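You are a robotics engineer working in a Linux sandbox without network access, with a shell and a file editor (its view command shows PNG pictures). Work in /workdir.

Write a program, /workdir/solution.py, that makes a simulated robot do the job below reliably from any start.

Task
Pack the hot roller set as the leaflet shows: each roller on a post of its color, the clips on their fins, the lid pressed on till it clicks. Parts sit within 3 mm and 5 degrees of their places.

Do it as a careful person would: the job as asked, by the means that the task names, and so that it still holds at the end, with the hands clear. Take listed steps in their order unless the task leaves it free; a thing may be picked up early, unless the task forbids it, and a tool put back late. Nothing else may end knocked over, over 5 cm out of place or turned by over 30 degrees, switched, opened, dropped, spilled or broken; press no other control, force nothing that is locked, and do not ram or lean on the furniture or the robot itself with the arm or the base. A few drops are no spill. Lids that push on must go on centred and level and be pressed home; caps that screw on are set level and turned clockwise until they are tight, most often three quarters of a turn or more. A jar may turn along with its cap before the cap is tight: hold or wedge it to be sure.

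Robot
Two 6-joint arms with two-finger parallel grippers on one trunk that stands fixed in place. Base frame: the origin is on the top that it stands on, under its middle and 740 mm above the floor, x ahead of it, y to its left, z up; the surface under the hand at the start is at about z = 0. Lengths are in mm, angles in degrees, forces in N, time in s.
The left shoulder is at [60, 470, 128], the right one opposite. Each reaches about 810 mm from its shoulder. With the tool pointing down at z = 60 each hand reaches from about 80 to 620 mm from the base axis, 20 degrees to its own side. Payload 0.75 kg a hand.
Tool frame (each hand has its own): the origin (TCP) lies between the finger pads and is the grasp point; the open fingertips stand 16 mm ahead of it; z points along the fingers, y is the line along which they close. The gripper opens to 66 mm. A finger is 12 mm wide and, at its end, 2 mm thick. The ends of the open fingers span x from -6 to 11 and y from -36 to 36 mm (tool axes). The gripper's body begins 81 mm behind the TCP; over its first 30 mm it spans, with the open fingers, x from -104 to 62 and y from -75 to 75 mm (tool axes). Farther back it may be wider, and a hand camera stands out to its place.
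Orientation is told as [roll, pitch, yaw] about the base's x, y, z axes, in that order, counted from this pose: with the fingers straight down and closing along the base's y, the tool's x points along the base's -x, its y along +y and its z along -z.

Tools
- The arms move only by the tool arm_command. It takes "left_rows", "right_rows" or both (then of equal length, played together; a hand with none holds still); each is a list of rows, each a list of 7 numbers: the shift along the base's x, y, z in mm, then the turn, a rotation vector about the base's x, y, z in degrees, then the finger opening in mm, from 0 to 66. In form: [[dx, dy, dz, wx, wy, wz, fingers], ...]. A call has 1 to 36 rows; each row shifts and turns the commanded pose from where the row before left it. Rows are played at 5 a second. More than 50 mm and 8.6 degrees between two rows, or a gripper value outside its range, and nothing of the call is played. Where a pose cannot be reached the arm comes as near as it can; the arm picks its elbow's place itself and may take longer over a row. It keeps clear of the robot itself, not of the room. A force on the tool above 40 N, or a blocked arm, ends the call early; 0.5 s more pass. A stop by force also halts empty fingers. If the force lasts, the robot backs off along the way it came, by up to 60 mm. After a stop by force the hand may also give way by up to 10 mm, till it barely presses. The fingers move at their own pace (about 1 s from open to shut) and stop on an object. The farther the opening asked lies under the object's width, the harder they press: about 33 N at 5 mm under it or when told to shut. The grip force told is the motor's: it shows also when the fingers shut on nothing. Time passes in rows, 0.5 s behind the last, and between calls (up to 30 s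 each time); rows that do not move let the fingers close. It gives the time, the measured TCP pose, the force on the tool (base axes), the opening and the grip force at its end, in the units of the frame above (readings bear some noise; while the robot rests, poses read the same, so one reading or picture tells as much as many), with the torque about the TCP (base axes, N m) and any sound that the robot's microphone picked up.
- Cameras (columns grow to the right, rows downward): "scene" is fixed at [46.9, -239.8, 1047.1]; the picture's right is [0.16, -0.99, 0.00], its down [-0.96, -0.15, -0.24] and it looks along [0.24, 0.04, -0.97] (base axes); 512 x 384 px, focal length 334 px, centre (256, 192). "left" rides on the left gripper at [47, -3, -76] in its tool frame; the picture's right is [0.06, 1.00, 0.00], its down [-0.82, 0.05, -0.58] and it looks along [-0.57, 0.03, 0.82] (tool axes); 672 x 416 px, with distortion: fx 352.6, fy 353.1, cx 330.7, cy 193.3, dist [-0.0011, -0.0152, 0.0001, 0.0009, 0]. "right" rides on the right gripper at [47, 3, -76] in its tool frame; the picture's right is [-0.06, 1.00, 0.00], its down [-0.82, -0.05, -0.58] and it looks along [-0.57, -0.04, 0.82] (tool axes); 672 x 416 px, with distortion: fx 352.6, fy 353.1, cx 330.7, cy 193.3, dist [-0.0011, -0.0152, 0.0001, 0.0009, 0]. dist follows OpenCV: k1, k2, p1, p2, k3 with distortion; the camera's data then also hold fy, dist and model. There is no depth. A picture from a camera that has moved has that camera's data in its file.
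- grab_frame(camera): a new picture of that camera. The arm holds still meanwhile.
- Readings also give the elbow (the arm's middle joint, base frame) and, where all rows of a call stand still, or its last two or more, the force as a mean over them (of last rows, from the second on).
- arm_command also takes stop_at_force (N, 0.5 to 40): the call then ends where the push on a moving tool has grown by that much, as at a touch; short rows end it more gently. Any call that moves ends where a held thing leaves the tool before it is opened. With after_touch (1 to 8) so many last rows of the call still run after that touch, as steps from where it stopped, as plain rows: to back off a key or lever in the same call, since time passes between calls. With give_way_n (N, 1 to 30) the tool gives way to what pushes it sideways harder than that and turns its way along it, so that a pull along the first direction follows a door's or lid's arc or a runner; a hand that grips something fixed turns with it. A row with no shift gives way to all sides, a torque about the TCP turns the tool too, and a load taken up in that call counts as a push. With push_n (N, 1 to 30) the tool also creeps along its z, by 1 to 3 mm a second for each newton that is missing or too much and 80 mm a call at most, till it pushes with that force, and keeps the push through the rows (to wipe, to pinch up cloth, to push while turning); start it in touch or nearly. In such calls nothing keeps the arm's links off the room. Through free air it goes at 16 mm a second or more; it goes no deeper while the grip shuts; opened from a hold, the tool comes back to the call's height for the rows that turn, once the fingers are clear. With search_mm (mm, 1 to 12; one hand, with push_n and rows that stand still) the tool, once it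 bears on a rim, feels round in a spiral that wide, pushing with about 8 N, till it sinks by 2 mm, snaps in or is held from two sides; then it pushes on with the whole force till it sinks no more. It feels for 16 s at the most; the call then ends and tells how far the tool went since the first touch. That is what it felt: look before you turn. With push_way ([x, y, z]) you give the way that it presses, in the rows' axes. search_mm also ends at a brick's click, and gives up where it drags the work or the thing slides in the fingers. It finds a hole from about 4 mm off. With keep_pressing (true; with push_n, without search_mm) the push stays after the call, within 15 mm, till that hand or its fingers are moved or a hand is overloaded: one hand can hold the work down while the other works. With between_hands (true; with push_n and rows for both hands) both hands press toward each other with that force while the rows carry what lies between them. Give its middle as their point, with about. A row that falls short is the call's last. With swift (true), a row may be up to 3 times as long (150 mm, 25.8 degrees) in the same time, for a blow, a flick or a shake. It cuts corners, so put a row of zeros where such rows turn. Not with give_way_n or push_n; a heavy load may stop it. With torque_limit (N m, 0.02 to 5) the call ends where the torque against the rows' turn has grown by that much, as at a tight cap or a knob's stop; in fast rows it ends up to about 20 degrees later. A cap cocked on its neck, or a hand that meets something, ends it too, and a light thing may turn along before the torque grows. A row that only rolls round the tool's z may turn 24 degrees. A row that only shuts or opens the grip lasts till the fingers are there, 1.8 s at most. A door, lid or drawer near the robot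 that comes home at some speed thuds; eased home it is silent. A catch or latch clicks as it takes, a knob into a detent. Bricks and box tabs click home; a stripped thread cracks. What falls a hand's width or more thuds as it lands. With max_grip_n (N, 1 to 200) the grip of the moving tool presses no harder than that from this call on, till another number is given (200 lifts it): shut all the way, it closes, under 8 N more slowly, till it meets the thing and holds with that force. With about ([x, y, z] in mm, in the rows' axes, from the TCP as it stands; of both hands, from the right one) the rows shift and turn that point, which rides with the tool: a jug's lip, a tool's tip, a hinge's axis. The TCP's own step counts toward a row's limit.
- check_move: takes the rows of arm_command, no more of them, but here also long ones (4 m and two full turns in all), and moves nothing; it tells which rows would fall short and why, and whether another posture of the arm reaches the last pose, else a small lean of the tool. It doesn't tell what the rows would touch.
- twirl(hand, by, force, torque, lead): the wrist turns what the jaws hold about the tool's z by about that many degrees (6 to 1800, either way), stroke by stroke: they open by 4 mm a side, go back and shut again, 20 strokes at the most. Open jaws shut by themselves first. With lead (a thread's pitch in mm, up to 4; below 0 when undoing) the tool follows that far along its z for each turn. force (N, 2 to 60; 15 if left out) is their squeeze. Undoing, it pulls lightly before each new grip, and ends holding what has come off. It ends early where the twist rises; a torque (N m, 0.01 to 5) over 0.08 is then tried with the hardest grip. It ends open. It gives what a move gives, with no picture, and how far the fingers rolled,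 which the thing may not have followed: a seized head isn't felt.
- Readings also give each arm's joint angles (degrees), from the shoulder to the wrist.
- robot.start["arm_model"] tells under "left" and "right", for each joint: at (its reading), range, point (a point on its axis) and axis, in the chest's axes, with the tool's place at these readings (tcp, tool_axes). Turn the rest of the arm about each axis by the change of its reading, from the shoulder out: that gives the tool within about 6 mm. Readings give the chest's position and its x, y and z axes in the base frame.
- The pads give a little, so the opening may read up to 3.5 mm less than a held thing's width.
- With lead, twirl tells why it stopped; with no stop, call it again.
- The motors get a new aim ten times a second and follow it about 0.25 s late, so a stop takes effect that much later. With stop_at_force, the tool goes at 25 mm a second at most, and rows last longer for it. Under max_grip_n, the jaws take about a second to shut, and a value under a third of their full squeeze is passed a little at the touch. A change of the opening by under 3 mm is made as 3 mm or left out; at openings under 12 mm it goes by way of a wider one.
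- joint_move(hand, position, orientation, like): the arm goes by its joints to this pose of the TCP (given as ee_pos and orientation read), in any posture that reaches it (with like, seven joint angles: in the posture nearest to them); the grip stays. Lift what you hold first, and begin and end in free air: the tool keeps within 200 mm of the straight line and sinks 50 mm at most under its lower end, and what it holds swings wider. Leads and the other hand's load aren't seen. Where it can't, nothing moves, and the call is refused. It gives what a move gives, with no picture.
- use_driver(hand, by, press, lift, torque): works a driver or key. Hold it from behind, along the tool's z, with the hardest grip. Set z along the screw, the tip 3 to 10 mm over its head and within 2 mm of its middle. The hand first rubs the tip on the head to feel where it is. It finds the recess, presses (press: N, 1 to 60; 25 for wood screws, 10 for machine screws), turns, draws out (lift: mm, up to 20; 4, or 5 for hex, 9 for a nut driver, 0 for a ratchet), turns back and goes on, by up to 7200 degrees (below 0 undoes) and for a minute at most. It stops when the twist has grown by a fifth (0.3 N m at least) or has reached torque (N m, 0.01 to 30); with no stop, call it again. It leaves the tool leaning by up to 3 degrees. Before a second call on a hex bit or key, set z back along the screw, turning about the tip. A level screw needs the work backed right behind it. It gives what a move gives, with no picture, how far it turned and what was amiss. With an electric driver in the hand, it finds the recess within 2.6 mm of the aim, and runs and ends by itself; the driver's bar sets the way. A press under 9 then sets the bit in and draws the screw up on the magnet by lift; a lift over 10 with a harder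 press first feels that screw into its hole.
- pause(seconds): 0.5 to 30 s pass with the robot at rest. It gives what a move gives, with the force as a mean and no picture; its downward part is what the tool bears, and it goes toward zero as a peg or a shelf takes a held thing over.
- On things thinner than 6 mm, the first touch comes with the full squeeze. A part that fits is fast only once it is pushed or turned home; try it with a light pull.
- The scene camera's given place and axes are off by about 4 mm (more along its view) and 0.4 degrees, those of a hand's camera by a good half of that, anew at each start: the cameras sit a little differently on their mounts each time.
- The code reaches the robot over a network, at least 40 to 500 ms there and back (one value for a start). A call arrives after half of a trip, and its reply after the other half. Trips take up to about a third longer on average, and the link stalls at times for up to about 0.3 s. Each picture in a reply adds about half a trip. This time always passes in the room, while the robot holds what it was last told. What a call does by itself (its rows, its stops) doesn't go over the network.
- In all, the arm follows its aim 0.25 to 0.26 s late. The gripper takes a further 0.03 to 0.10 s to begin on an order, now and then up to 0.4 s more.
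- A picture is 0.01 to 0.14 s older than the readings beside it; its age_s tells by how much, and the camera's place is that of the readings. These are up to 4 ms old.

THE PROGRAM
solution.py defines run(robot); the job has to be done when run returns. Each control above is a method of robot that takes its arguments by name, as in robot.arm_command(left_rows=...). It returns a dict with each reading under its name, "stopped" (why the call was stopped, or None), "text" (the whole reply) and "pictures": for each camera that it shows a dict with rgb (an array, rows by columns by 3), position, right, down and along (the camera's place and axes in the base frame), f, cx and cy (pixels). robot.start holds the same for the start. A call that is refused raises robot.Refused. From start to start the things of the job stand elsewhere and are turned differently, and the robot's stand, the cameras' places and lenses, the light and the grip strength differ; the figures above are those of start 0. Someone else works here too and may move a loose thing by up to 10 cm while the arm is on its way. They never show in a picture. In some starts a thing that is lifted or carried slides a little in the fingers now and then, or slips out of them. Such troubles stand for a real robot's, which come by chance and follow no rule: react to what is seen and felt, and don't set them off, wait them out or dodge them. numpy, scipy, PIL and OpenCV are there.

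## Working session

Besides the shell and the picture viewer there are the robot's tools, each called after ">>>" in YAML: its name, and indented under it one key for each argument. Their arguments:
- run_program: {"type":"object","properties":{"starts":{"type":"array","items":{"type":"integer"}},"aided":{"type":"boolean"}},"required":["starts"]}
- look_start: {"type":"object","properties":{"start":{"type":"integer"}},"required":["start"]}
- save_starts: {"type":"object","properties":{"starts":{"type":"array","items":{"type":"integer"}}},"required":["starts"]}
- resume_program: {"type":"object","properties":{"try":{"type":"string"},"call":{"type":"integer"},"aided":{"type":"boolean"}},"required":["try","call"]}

Start 0 reads:
time: 0.0
left_ee_pos: [290.0, 13.2, 234.2]
left_orientation: [0.8, 0.4, 0.0]
left_ft_force: [0.5, 0.2, -0.2]
left_moment: [0.02, -0.01, -0.04]
left_width: 66.0
left_grasp_force: 0.1
left_joint angles: [63.3, 39.3, 0.0, 28.9, 0.0, 112.7, 63.2]
left_elbow: [165.9, 259.0, 321.9]
right_ee_pos: [271.1, -367.3, 343.9]
right_orientation: [-0.2, 0.4, 0.1]
right_ft_force: [0.2, -0.5, 0.6]
right_moment: [0.01, -0.01, 0.03]
right_width: 66.0
right_grasp_force: 0.2
right_joint angles: [25.9, -19.1, 0.0, 87.1, 0.0, 112.5, 25.8]
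right_elbow: [22.0, -488.0, 431.1]
chest position: [0.2, 0.0, 128.0]
chest axes: [[1.0, 0.0004, 0.0], [-0.0004, 1.0, 0.0], [0.0, 0.0, 1.0]]
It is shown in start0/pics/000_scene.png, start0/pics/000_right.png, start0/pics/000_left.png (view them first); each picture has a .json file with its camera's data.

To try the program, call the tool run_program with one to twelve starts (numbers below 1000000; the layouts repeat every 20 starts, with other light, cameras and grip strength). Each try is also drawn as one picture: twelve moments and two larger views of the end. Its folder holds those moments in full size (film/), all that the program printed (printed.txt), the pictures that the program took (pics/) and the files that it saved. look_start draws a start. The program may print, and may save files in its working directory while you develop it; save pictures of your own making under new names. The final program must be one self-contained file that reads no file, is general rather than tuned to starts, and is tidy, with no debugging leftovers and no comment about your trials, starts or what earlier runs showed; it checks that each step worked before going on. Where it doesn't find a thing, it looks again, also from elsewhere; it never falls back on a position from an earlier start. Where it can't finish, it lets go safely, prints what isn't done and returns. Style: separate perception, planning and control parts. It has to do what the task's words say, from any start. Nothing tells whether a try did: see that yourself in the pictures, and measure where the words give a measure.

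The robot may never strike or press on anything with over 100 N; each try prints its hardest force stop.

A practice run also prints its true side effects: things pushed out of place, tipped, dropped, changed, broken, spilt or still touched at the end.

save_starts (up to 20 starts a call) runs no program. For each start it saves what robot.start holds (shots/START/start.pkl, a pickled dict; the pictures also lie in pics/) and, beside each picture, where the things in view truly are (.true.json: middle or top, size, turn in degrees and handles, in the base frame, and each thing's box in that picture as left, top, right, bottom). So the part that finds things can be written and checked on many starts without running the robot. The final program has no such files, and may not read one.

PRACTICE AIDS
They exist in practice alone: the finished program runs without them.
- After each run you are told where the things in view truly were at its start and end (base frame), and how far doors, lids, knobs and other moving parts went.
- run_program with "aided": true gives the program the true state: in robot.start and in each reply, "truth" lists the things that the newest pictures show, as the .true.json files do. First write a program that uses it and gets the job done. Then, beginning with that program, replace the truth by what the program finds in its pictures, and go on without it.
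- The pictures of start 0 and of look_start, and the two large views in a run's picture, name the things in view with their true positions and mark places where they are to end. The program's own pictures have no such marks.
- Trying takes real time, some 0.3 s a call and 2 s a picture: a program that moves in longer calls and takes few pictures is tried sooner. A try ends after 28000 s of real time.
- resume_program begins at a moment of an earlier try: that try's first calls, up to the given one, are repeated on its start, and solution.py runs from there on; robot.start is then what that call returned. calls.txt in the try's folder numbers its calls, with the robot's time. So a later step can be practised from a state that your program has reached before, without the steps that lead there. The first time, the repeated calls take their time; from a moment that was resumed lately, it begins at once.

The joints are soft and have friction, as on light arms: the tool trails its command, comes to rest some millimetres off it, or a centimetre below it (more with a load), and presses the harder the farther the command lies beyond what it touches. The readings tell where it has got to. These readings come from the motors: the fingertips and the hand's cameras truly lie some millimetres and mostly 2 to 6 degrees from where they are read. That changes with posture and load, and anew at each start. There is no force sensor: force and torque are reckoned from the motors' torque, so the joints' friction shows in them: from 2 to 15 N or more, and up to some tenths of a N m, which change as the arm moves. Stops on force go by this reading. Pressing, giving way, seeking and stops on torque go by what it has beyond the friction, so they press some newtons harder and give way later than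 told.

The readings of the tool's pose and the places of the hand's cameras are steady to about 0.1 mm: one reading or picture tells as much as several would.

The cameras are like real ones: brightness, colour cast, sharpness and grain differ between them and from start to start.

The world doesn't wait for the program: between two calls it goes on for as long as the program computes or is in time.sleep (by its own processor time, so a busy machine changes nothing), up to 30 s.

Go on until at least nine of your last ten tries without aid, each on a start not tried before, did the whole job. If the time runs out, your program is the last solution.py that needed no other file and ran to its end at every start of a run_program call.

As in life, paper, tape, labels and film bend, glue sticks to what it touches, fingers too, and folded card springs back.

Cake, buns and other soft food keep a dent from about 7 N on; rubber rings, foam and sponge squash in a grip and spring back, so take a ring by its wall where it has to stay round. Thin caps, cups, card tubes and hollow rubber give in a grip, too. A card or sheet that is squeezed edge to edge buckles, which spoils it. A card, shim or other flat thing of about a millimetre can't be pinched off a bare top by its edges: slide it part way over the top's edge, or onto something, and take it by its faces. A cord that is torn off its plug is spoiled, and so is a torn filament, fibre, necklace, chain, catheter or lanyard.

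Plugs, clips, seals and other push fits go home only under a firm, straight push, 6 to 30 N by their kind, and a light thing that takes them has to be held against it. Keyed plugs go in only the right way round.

```bash
cd /workdir; ls -laR . | head -50; cat start0/pics/*.json; nproc; free -g; python3 -c "import cv2, scipy, numpy; print(cv2.__version__, scipy.__version__, numpy.__version__)"
```

```text
.:
total 16
drwxr-xr-x  4 agent agent 4096 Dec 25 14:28 .
drwxr-xr-x 22 root  root  4096 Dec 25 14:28 ..
drwxr-xr-x  2 agent agent 4096 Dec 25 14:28 pics
drwxr-xr-x  3 agent agent 4096 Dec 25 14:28 start0

./pics:
total 8
drwxr-xr-x 2 agent agent 4096 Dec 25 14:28 .
drwxr-xr-x 4 agent agent 4096 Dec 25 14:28 ..

./start0:
total 12
drwxr-xr-x 3 agent agent 4096 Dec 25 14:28 .
drwxr-xr-x 4 agent agent 4096 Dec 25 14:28 ..
drwxr-xr-x 2 agent agent 4096 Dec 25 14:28 pics

./start0/pics:
total 1112
drwxr-xr-x 2 agent agent   4096 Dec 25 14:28 .
drwxr-xr-x 3 agent agent   4096 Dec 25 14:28 ..
-rw-r--r-- 1 agent agent    272 Jan  1  1970 000_left.json
-rw-r--r-- 1 agent agent 348669 Jan  1  1970 000_left.png
-rw-r--r-- 1 agent agent    277 Jan  1  1970 000_right.json
-rw-r--r-- 1 agent agent 424201 Jan  1  1970 000_right.png
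-rw-r--r-- 1 agent agent    194 Jan  1  1970 000_scene.json
-rw-r--r-- 1 agent agent 338392 Jan  1  1970 000_scene.png
{"position": [243.0, 9.9, 311.1], "right": [-0.0576, 0.9983, 0.0151], "down": [0.8207, 0.0387, 0.5701], "along": [0.5685, 0.0452, -0.8214], "f": 352.6, "cx": 330.7, "cy": 193.3, "fy": 353.1, "dist": [-0.0011, -0.0152, 0.0001, 0.0009, 0], "model": "radial", "age_s": 0.024}{"position": [224.6, -364.7, 420.0], "right": [0.0605, 0.9982, -0.0033], "down": [0.8207, -0.0478, 0.5694], "along": [0.5681, -0.0371, -0.8221], "f": 352.6, "cx": 330.7, "cy": 193.3, "fy": 353.1, "dist": [-0.0011, -0.0152, 0.0001, 0.0009, 0], "model": "radial", "age_s": 0.024}{"position": [46.9, -239.8, 1047.1], "right": [0.1557, -0.9878, 0.0], "down": [-0.9589, -0.1512, -0.24], "along": [0.2371, 0.0374, -0.9708], "f": 334.4, "cx": 256.0, "cy": 192.0, "age_s": 0.122}2
               total        used        free      shared  buff/cache   available
Mem:               3           0           3           0           0           3
Swap:              0           0           0
4.12.0 1.16.1 2.3.5
```

View /workdir/start0/pics/000_scene.png

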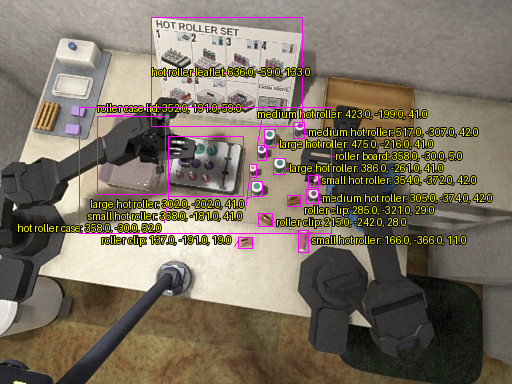

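View /workdir/start0/pics/000_right.png

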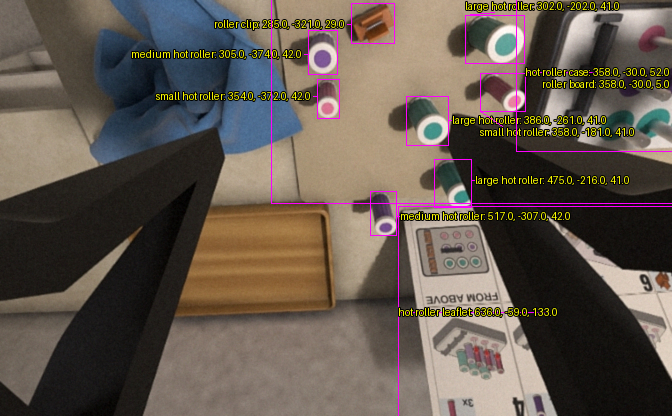

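View /workdir/start0/pics/000_left.png

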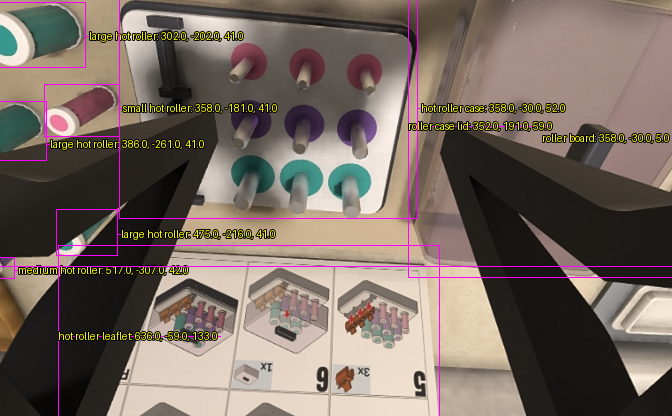

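>>> save_starts:
  starts: [0,1,2,3,4,5,6,7,8,9,10,11,12,13,14,15,16,17,18,19]

```text
shots/0: start.pkl, pics/000_scene.true.json, pics/000_right.true.json, pics/000_left.true.json
shots/1: start.pkl, pics/000_scene.true.json, pics/000_right.true.json, pics/000_left.true.json
shots/2: start.pkl, pics/000_scene.true.json, pics/000_right.true.json, pics/000_left.true.json
shots/3: start.pkl, pics/000_scene.true.json, pics/000_right.true.json, pics/000_left.true.json
shots/4: start.pkl, pics/000_scene.true.json, pics/000_right.true.json, pics/000_left.true.json
shots/5: start.pkl, pics/000_scene.true.json, pics/000_right.true.json, pics/000_left.true.json
shots/6: start.pkl, pics/000_scene.true.json, pics/000_right.true.json, pics/000_left.true.json
shots/7: start.pkl, pics/000_scene.true.json, pics/000_right.true.json, pics/000_left.true.json
shots/8: start.pkl, pics/000_scene.true.json, pics/000_right.true.json, pics/000_left.true.json
shots/9: start.pkl, pics/000_scene.true.json, pics/000_right.true.json, pics/000_left.true.json
shots/10: start.pkl, pics/000_scene.true.json, pics/000_right.true.json, pics/000_left.true.json
shots/11: start.pkl, pics/000_scene.true.json, pics/000_right.true.json, pics/000_left.true.json
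shots/12: start.pkl, pics/000_scene.true.json, pics/000_right.true.json, pics/000_left.true.json
shots/13: start.pkl, pics/000_scene.true.json, pics/000_right.true.json, pics/000_left.true.json
shots/14: start.pkl, pics/000_scene.true.json, pics/000_right.true.json, pics/000_left.true.json
shots/15: start.pkl, pics/000_scene.true.json, pics/000_right.true.json, pics/000_left.true.json
shots/16: start.pkl, pics/000_scene.true.json, pics/000_right.true.json, pics/000_left.true.json
shots/17: start.pkl, pics/000_scene.true.json, pics/000_right.true.json, pics/000_left.true.json
shots/18: start.pkl, pics/000_scene.true.json, pics/000_right.true.json, pics/000_left.true.json
shots/19: start.pkl, pics/000_scene.true.json, pics/000_right.true.json, pics/000_left.true.json
```

>>> look_start:
  start: 1

```text
time: 0.0
left_ee_pos: [352.4, 40.5, 234.3]
left_orientation: [0.7, 0.4, -0.1]
left_ft_force: [-0.5, 0.3, -0.2]
left_moment: [-0.02, 0.02, 0.01]
left_width: 66.1
left_grasp_force: 0.1
left_joint angles: [55.8, 46.7, 0.0, 14.8, 0.0, 119.4, 55.6]
left_elbow: [206.1, 256.0, 291.0]
right_ee_pos: [355.1, -221.2, 236.7]
right_orientation: [-0.5, 0.5, 0.1]
right_ft_force: [0.1, 0.6, -1.1]
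right_moment: [0.03, 0.02, -0.01]
right_width: 66.1
right_grasp_force: 0.1
right_joint angles: [40.2, 5.7, 0.0, 81.3, 0.0, 93.7, 40.0]
right_elbow: [128.1, -413.1, 421.0]
chest position: [0.0, 0.1, 128.1]
chest axes: [[1.0, 0.0, 0.0], [0.0, 1.0, 0.0], [0.0, 0.0, 1.0]]
pictures: runs/002_start1/pics/000_scene.png, runs/002_start1/pics/000_right.png, runs/002_start1/pics/000_left.png
```

```bash
cd /workdir; cat shots/0/pics/000_scene.true.json; echo; python3 -c "
import pickle
d=pickle.load(open('shots/0/start.pkl','rb'))
for k,v in d.items():
    if k=='pictures':
        for c,p in v.items(): print(c,{kk:(vv if kk!='rgb' else vv.shape) for kk,vv in p.items()})
    else: print(k,v)
"
```

```text
{"time_s": 0.0, "things": [{"name": "large hot roller", "centre": [302.0, -202.0, 41.0], "size": [34.0, 34.0, 64.0], "yaw": 36.0, "tilt": 0, "foot_top_z": [9.0, 73.0], "box": [251, 181, 262, 196]}, {"name": "large hot roller", "centre": [386.0, -261.0, 41.0], "size": [34.0, 34.0, 64.0], "yaw": -48.0, "tilt": 0, "foot_top_z": [9.0, 73.0], "box": [273, 158, 285, 174]}, {"name": "large hot roller", "centre": [475.0, -216.0, 41.0], "size": [34.0, 34.0, 64.0], "yaw": -175.0, "tilt": 0, "foot_top_z": [9.0, 73.0], "box": [264, 129, 275, 147]}, {"name": "medium hot roller", "centre": [517.0, -307.0, 42.0], "size": [28.0, 28.0, 64.0], "yaw": -155.0, "tilt": 0, "foot_top_z": [9.0, 74.0], "box": [293, 122, 304, 138]}, {"name": "medium hot roller", "centre": [423.0, -199.0, 41.0], "size": [28.0, 28.0, 64.0], "yaw": 117.0, "tilt": 0, "foot_top_z": [9.0, 73.0], "box": [257, 145, 266, 160]}, {"name": "medium hot roller", "centre": [305.0, -374.0, 42.0], "size": [28.0, 28.0, 64.0], "yaw": -90.0, "tilt": 0, "foot_top_z": [10.0, 74.0], "box": [306, 189, 318, 203]}, {"name": "small hot roller", "centre":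 [166.0, -366.0, 11.0], "size": [22.0, 22.0, 64.0], "yaw": 87.0, "tilt": 89, "foot_top_z": [-4.0, 25.0], "box": [298, 230, 308, 252]}, {"name": "small hot roller", "centre": [358.0, -181.0, 41.0], "size": [22.0, 22.0, 64.0], "yaw": -162.0, "tilt": 0, "foot_top_z": [9.0, 73.0], "box": [249, 164, 256, 177]}, {"name": "small hot roller", "centre": [354.0, -372.0, 42.0], "size": [22.0, 22.0, 64.0], "yaw": -34.0, "tilt": 0, "foot_top_z": [10.0, 74.0], "box": [308, 175, 318, 187]}, {"name": "roller clip", "centre": [137.0, -191.0, 19.0], "size": [23.0, 38.0, 38.0], "yaw": 25.0, "tilt": 0, "foot_top_z": [0.0, 38.0], "box": [238, 237, 252, 248]}, {"name": "roller clip", "centre": [215.0, -242.0, 28.0], "size": [23.0, 38.0, 38.0], "yaw": -25.0, "tilt": 0, "foot_top_z": [9.0, 47.0], "box": [258, 213, 272, 226]}, {"name": "roller clip", "centre": [285.0, -321.0, 29.0], "size": [23.0, 38.0, 38.0], "yaw": 23.0, "tilt": 0, "foot_top_z": [9.0, 48.0], "box": [287, 195, 300, 206]}, {"name": "roller case lid", "centre": [352.0, 191.0, 59.0], "size": [213.0, 163.0, 102.0], "yaw": 179.0, "tilt": 0, "foot_top_z": [8.0, 111.0], "box": [97, 116, 165, 194]}, {"name": "hot roller case", "centre": [358.0, -30.0, 52.0], "size": [215.0, 165.0, 87.0], "yaw": -90.0, "tilt": 0, "foot_top_z": [9.0, 96.0], "box": [168, 136, 243, 196]}, {"name": "roller board", "centre": [358.0, -30.0, 5.0], "size": [780.0, 320.0, 8.0], "yaw": -90.0, "tilt": 0, "foot_top_z": [0.0, 10.0], "box": [79, 107, 331, 233]}, {"name": "hot roller leaflet", "centre": [636.0, -59.0, 133.0], "size": [420.0, 193.0, 265.0], "yaw": -89.0, "tilt": 0, "foot_top_z": [0.0, 265.0], "box": [151, 17, 302, 126]}]}
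stopped None
text time: 0.0
left_ee_pos: [290.0, 13.2, 234.2]
left_orientation: [0.8, 0.4, 0.0]
left_ft_force: [0.5, 0.2, -0.2]
left_moment: [0.02, -0.01, -0.04]
left_width: 66.0
left_grasp_force: 0.1
left_joint angles: [63.3, 39.3, 0.0, 28.9, 0.0, 112.7, 63.2]
left_elbow: [165.9, 259.0, 321.9]
right_ee_pos: [271.1, -367.3, 343.9]
right_orientation: [-0.2, 0.4, 0.1]
right_ft_force: [0.2, -0.5, 0.6]
right_moment: [0.01, -0.01, 0.03]
right_width: 66.0
right_grasp_force: 0.2
right_joint angles: [25.9, -19.1, 0.0, 87.1, 0.0, 112.5, 25.8]
right_elbow: [22.0, -488.0, 431.1]
chest position: [0.2, 0.0, 128.0]
chest axes: [[1.0, 0.0004, 0.0], [-0.0004, 1.0, 0.0], [0.0, 0.0, 1.0]]
time 0.0
left_ee_pos [290.0, 13.2, 234.2]
left_orientation [0.8, 0.4, 0.0]
left_ft_force [0.5, 0.2, -0.2]
left_moment [0.02, -0.01, -0.04]
left_width 66.0
left_grasp_force 0.1
left_joint angles [63.3, 39.3, 0.0, 28.9, 0.0, 112.7, 63.2]
left_elbow [165.9, 259.0, 321.9]
right_ee_pos [271.1, -367.3, 343.9]
right_orientation [-0.2, 0.4, 0.1]
right_ft_force [0.2, -0.5, 0.6]
right_moment [0.01, -0.01, 0.03]
right_width 66.0
right_grasp_force 0.2
right_joint angles [25.9, -19.1, 0.0, 87.1, 0.0, 112.5, 25.8]
right_elbow [22.0, -488.0, 431.1]
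chest position [0.2, 0.0, 128.0]
chest axes [[1.0, 0.0004, 0.0], [-0.0004, 1.0, 0.0], [0.0, 0.0, 1.0]]
scene {'position': array([  46.9, -239.8, 1047.1]), 'right': array([ 0.1557, -0.9878,  0.    ]), 'down': array([-0.9589, -0.1512, -0.24  ]), 'along': array([ 0.2371,  0.0374, -0.9708]), 'f': 334.4, 'cx': 256.0, 'cy': 192.0, 'age_s': 0.122, 'rgb': (384, 512, 3)}
right {'position': array([ 224.6, -364.7,  420. ]), 'right': array([ 0.0605,  0.9982, -0.0033]), 'down': array([ 0.8207, -0.0478,  0.5694]), 'along': array([ 0.5681, -0.0371, -0.8221]), 'f': 352.6, 'cx': 330.7, 'cy': 193.3, 'fy': 353.1, 'dist': array([-0.0011, -0.0152,  0.0001,  0.0009,  0.    ]), 'model': 'radial', 'age_s': 0.024, 'rgb': (416, 672, 3)}
left {'position': array([243. ,   9.9, 311.1]), 'right': array([-0.0576,  0.9983,  0.0151]), 'down': array([0.8207, 0.0387, 0.5701]), 'along': array([ 0.5685,  0.0452, -0.8214]), 'f': 352.6, 'cx': 330.7, 'cy': 193.3, 'fy': 353.1, 'dist': array([-0.0011, -0.0152,  0.0001,  0.0009,  0.    ]), 'model': 'radial', 'age_s': 0.024, 'rgb': (416, 672, 3)}
arm_model {'left': {'at': [63.3, 39.31, 0.0, 28.87, 0.01, 112.72, 63.18], 'range': [[-175.0, 175.0], [-104.0, 70.0], [0.0, 0.0], [2.0, 178.0], [-175.0, 175.0], [-105.0, 126.0], [-175.0, 175.0]], 'point': [[60.0, 470.0, -48.0], [60.0, 470.0, 0.0], [60.0, 470.0, 0.0], [166.1, 259.1, 194.4], [249.5, 93.2, 268.8], [291.3, 10.3, 306.0], [290.5, 11.7, 201.2]], 'axis': [[0.0, 0.0, -1.0], [0.8933, 0.4494, 0.0], [0.0, 0.0, 0.0], [0.8933, 0.4494, 0.0], [-0.4172, 0.8293, -0.3718], [0.8934, 0.4493, -0.0001], [0.0071, -0.014, 0.9999]], 'slides': [False, False, False, False, False, False, False], 'tcp': [289.9, 13.1, 106.2], 'tool_axes': [[-1.0, 0.0012, 0.0063], [0.0013, 0.9999, 0.014], [-0.0063, 0.014, -0.9999]]}, 'right': {'at': [25.92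, -19.12, 0.0, 87.09, -0.01, 112.5, 25.84], 'range': [[-175.0, 175.0], [-104.0, 70.0], [0.0, 0.0], [2.0, 178.0], [-175.0, 175.0], [-105.0, 126.0], [-175.0, 175.0]], 'point': [[60.0, -470.0, -48.0], [60.0, -470.0, 0.0], [60.0, -470.0, 0.0], [22.2, -488.3, 303.0], [189.0, -407.3, 378.0], [272.4, -366.8, 415.5], [271.6, -367.2, 310.8]], 'axis': [[0.0, 0.0, 1.0], [-0.4371, 0.8994, 0.0], [0.0, 0.0, 0.0], [-0.4371, 0.8994, 0.0], [0.8338, 0.4052, 0.375], [-0.437, 0.8995, -0.0001], [-0.0074, -0.0037, -1.0]], 'slides': [False, False, False, False, False, False, False], 'tcp': [271.0, -367.6, 215.8], 'tool_axes': [[-1.0, -0.0005, 0.0066], [-0.0005, 1.0, -0.0037], [-0.0066, -0.0037, -1.0]]}}
```

```bash
cd /workdir; python3 -c "
from PIL import Image
import numpy as np
for k in range(2):
    W=Image.new('RGB',(512*4,384*3))
    for i in range(10):
        W.paste(Image.open(f'shots/{k*10+i}/pics/000_scene.png'),((i%4)*512,(i//4)*384))
    W.save(f'/tmp/m{k}.png')
"
```

```text
(no output)
```

View /tmp/m0.png

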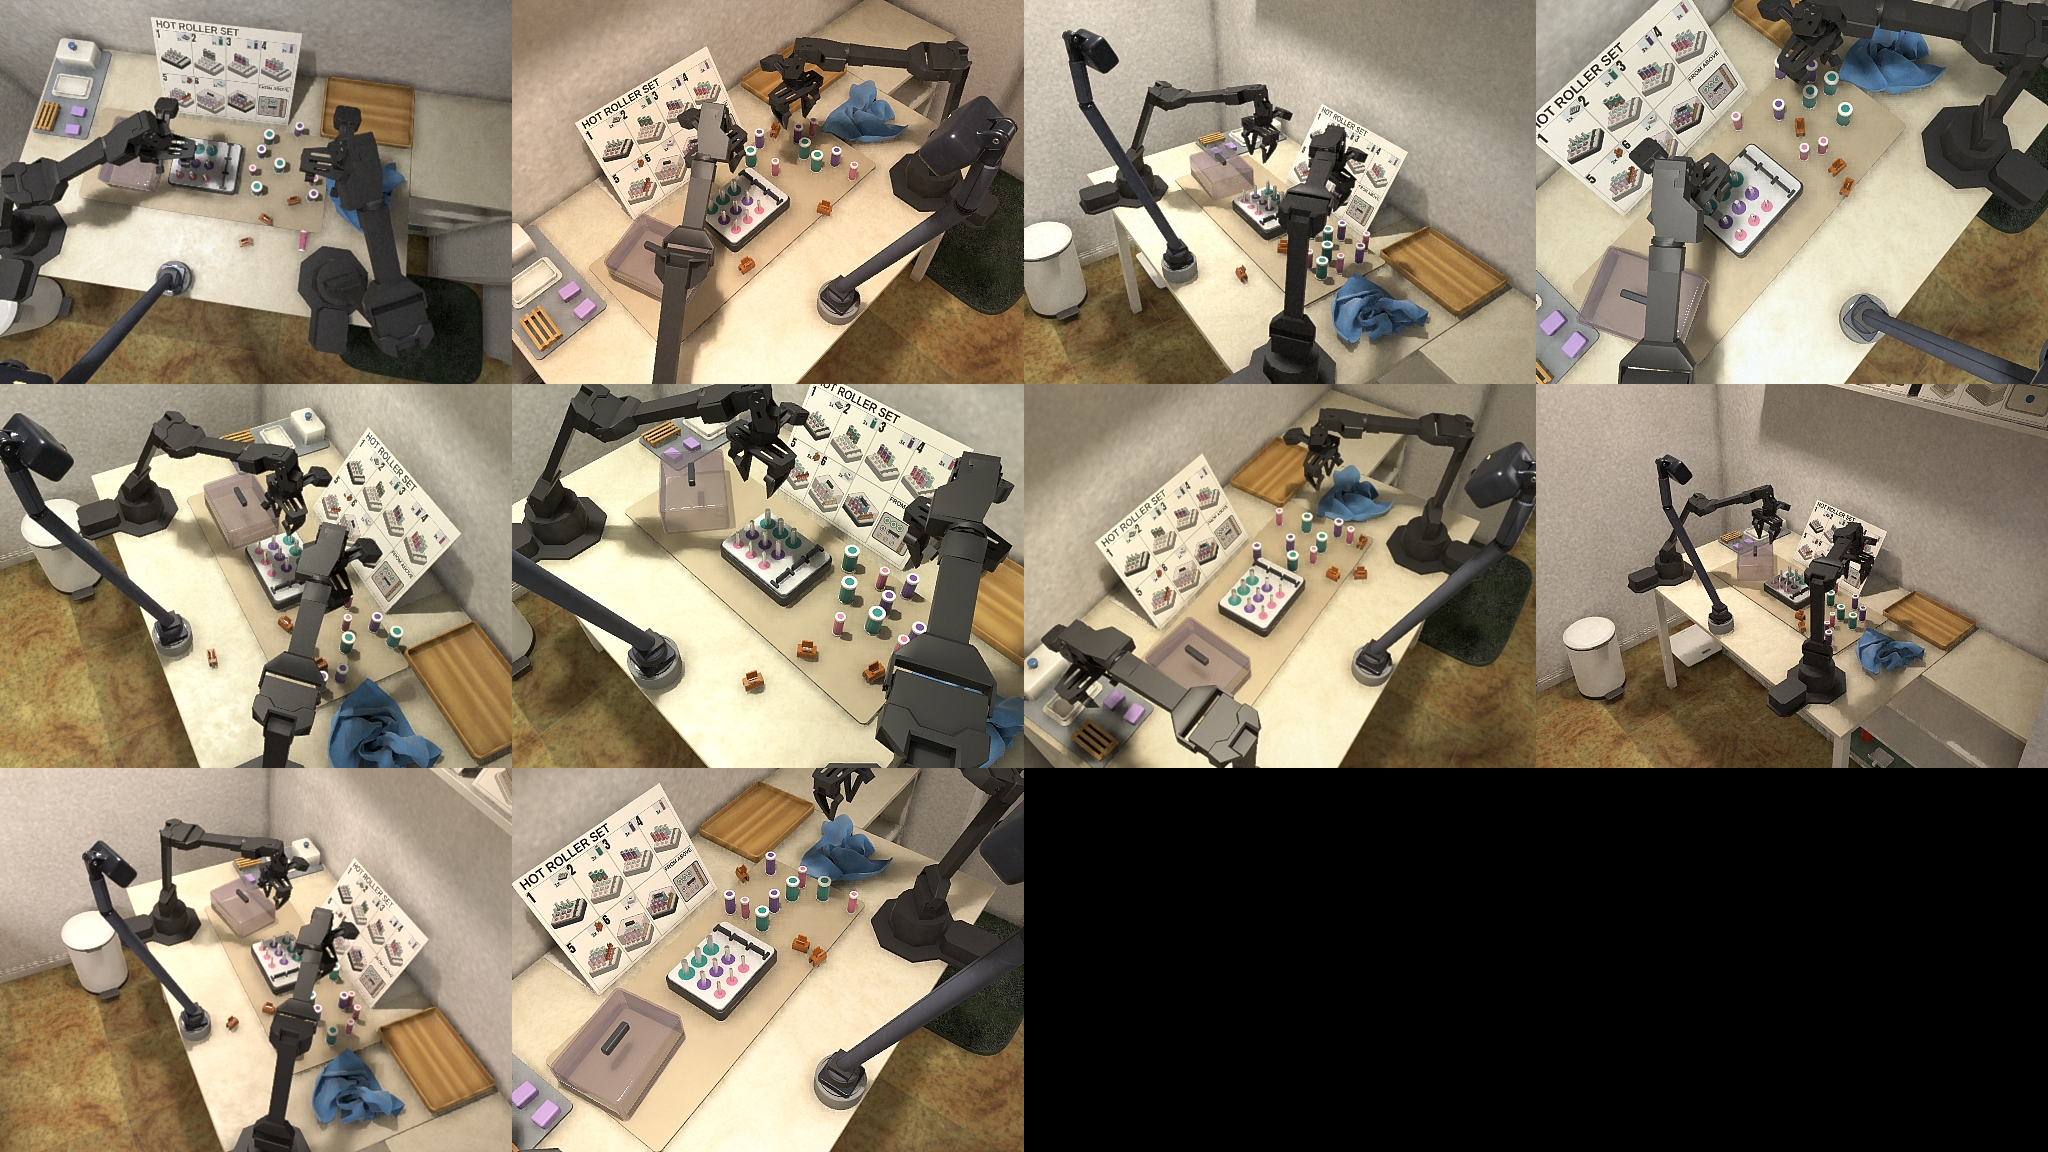

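View /tmp/m1.png

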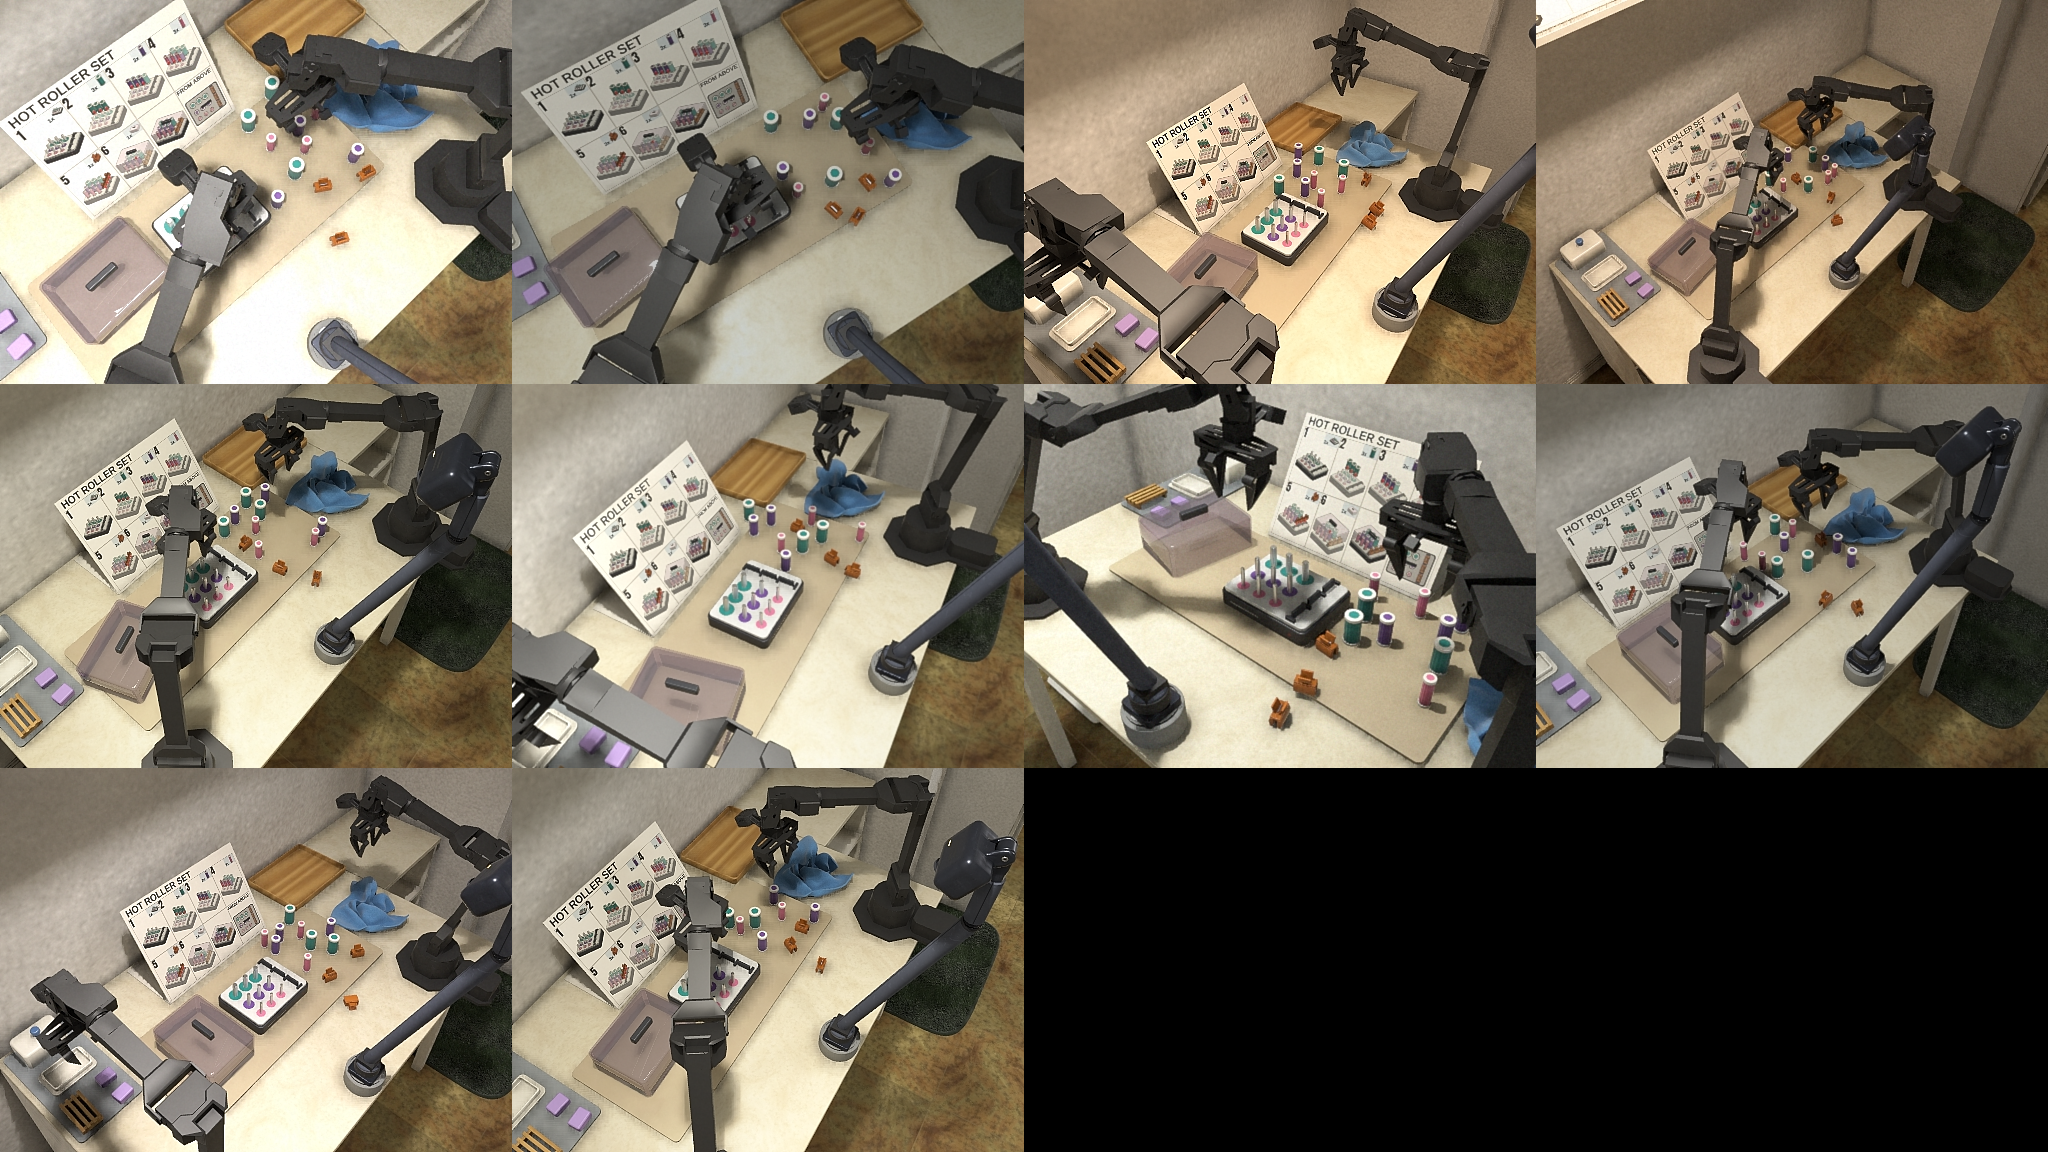

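```bash
cd /workdir; cat > /tmp/tab.py <<'E'
import json,pickle
for s in range(20):
    th={}
    for c in ['scene','left','right']:
        for t in json.load(open(f'shots/{s}/pics/000_{c}.true.json'))['things']:
            th[(t['name'],tuple(t['centre']))]=t
    d=pickle.load(open(f'shots/{s}/start.pkl','rb'))
    print('==',s,d['left_ee_pos'],d['right_ee_pos'],d['chest position'],d['pictures']['scene']['position'],d['pictures']['scene']['f'],d['pictures']['right']['f'],d['arm_model']['right']['point'][1])
    out=[]
    for k,t in sorted(th.items()):
        n=t['name'].replace('hot roller','').replace('roller','').strip()
        out.append(f"{n[:8]}{[int(v) for v in t['centre']]}"+(f"y{int(t['yaw'])}" if n not in('large','medium','small') or t['tilt']>3 else '')+(f" TILT{t['tilt']}" if t['tilt']>3 else ''))
    print('  '.join(out))
E
python3 /tmp/tab.py
```

```text
== 0 [290.0, 13.2, 234.2] [271.1, -367.3, 343.9] [0.2, 0.0, 128.0] [  46.9 -239.8 1047.1] 334.4 352.6 [60.0, -470.0, 0.0]
case[358, -30, 52]y-90  leaflet[636, -59, 133]y-89  large[302, -202, 41]  large[386, -261, 41]  large[475, -216, 41]  medium[305, -374, 42]  medium[423, -199, 41]  medium[517, -307, 42]  board[358, -30, 5]y-90  case lid[352, 191, 59]y179  clip[137, -191, 19]y25  clip[215, -242, 28]y-25  clip[285, -321, 29]y23  small[166, -366, 11]y87 TILT89  small[354, -372, 42]  small[358, -181, 41]
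== 1 [352.4, 40.5, 234.3] [355.1, -221.2, 236.7] [0.0, 0.1, 128.1] [-260.3  506.4 1171.7] 527.5 352.6 [60.0, -470.0, 0.0]
case[358, -30, 52]y-90  leaflet[643, -20, 133]y-91  large[315, -281, 41]  large[372, -293, 41]  large[460, -163, 41]  medium[287, -331, 42]  medium[425, -324, 42]  medium[492, -230, 41]  board[358, -30, 5]y-90  case lid[375, 229, 59]y18  clip[200, -184, 28]y113  clip[226, 83, 28]y-7  clip[495, -300, 28]y-155  small[218, -324, 42]  small[383, -183, 41]  small[411, -374, 42]
== 2 [342.2, 93.1, 235.5] [359.5, -214.6, 236.1] [0.0, 0.1, 128.0] [ -415.7 -1107.1  1055.5] 527.5 352.6 [60.0, -470.0, 0.0]Traceback (most recent call last):
  File "/tmp/tab.py", line 12, in <module>
    out.append(f"{n[:8]}{[int(v) for v in t['centre']]}"+(f"y{int(t['yaw'])}" if n not in('large','medium','small') or t['tilt']>3 else '')+(f" TILT{t['tilt']}" if t['tilt']>3 else ''))
                                                                  ~^^^^^^^
KeyError: 'yaw'
```

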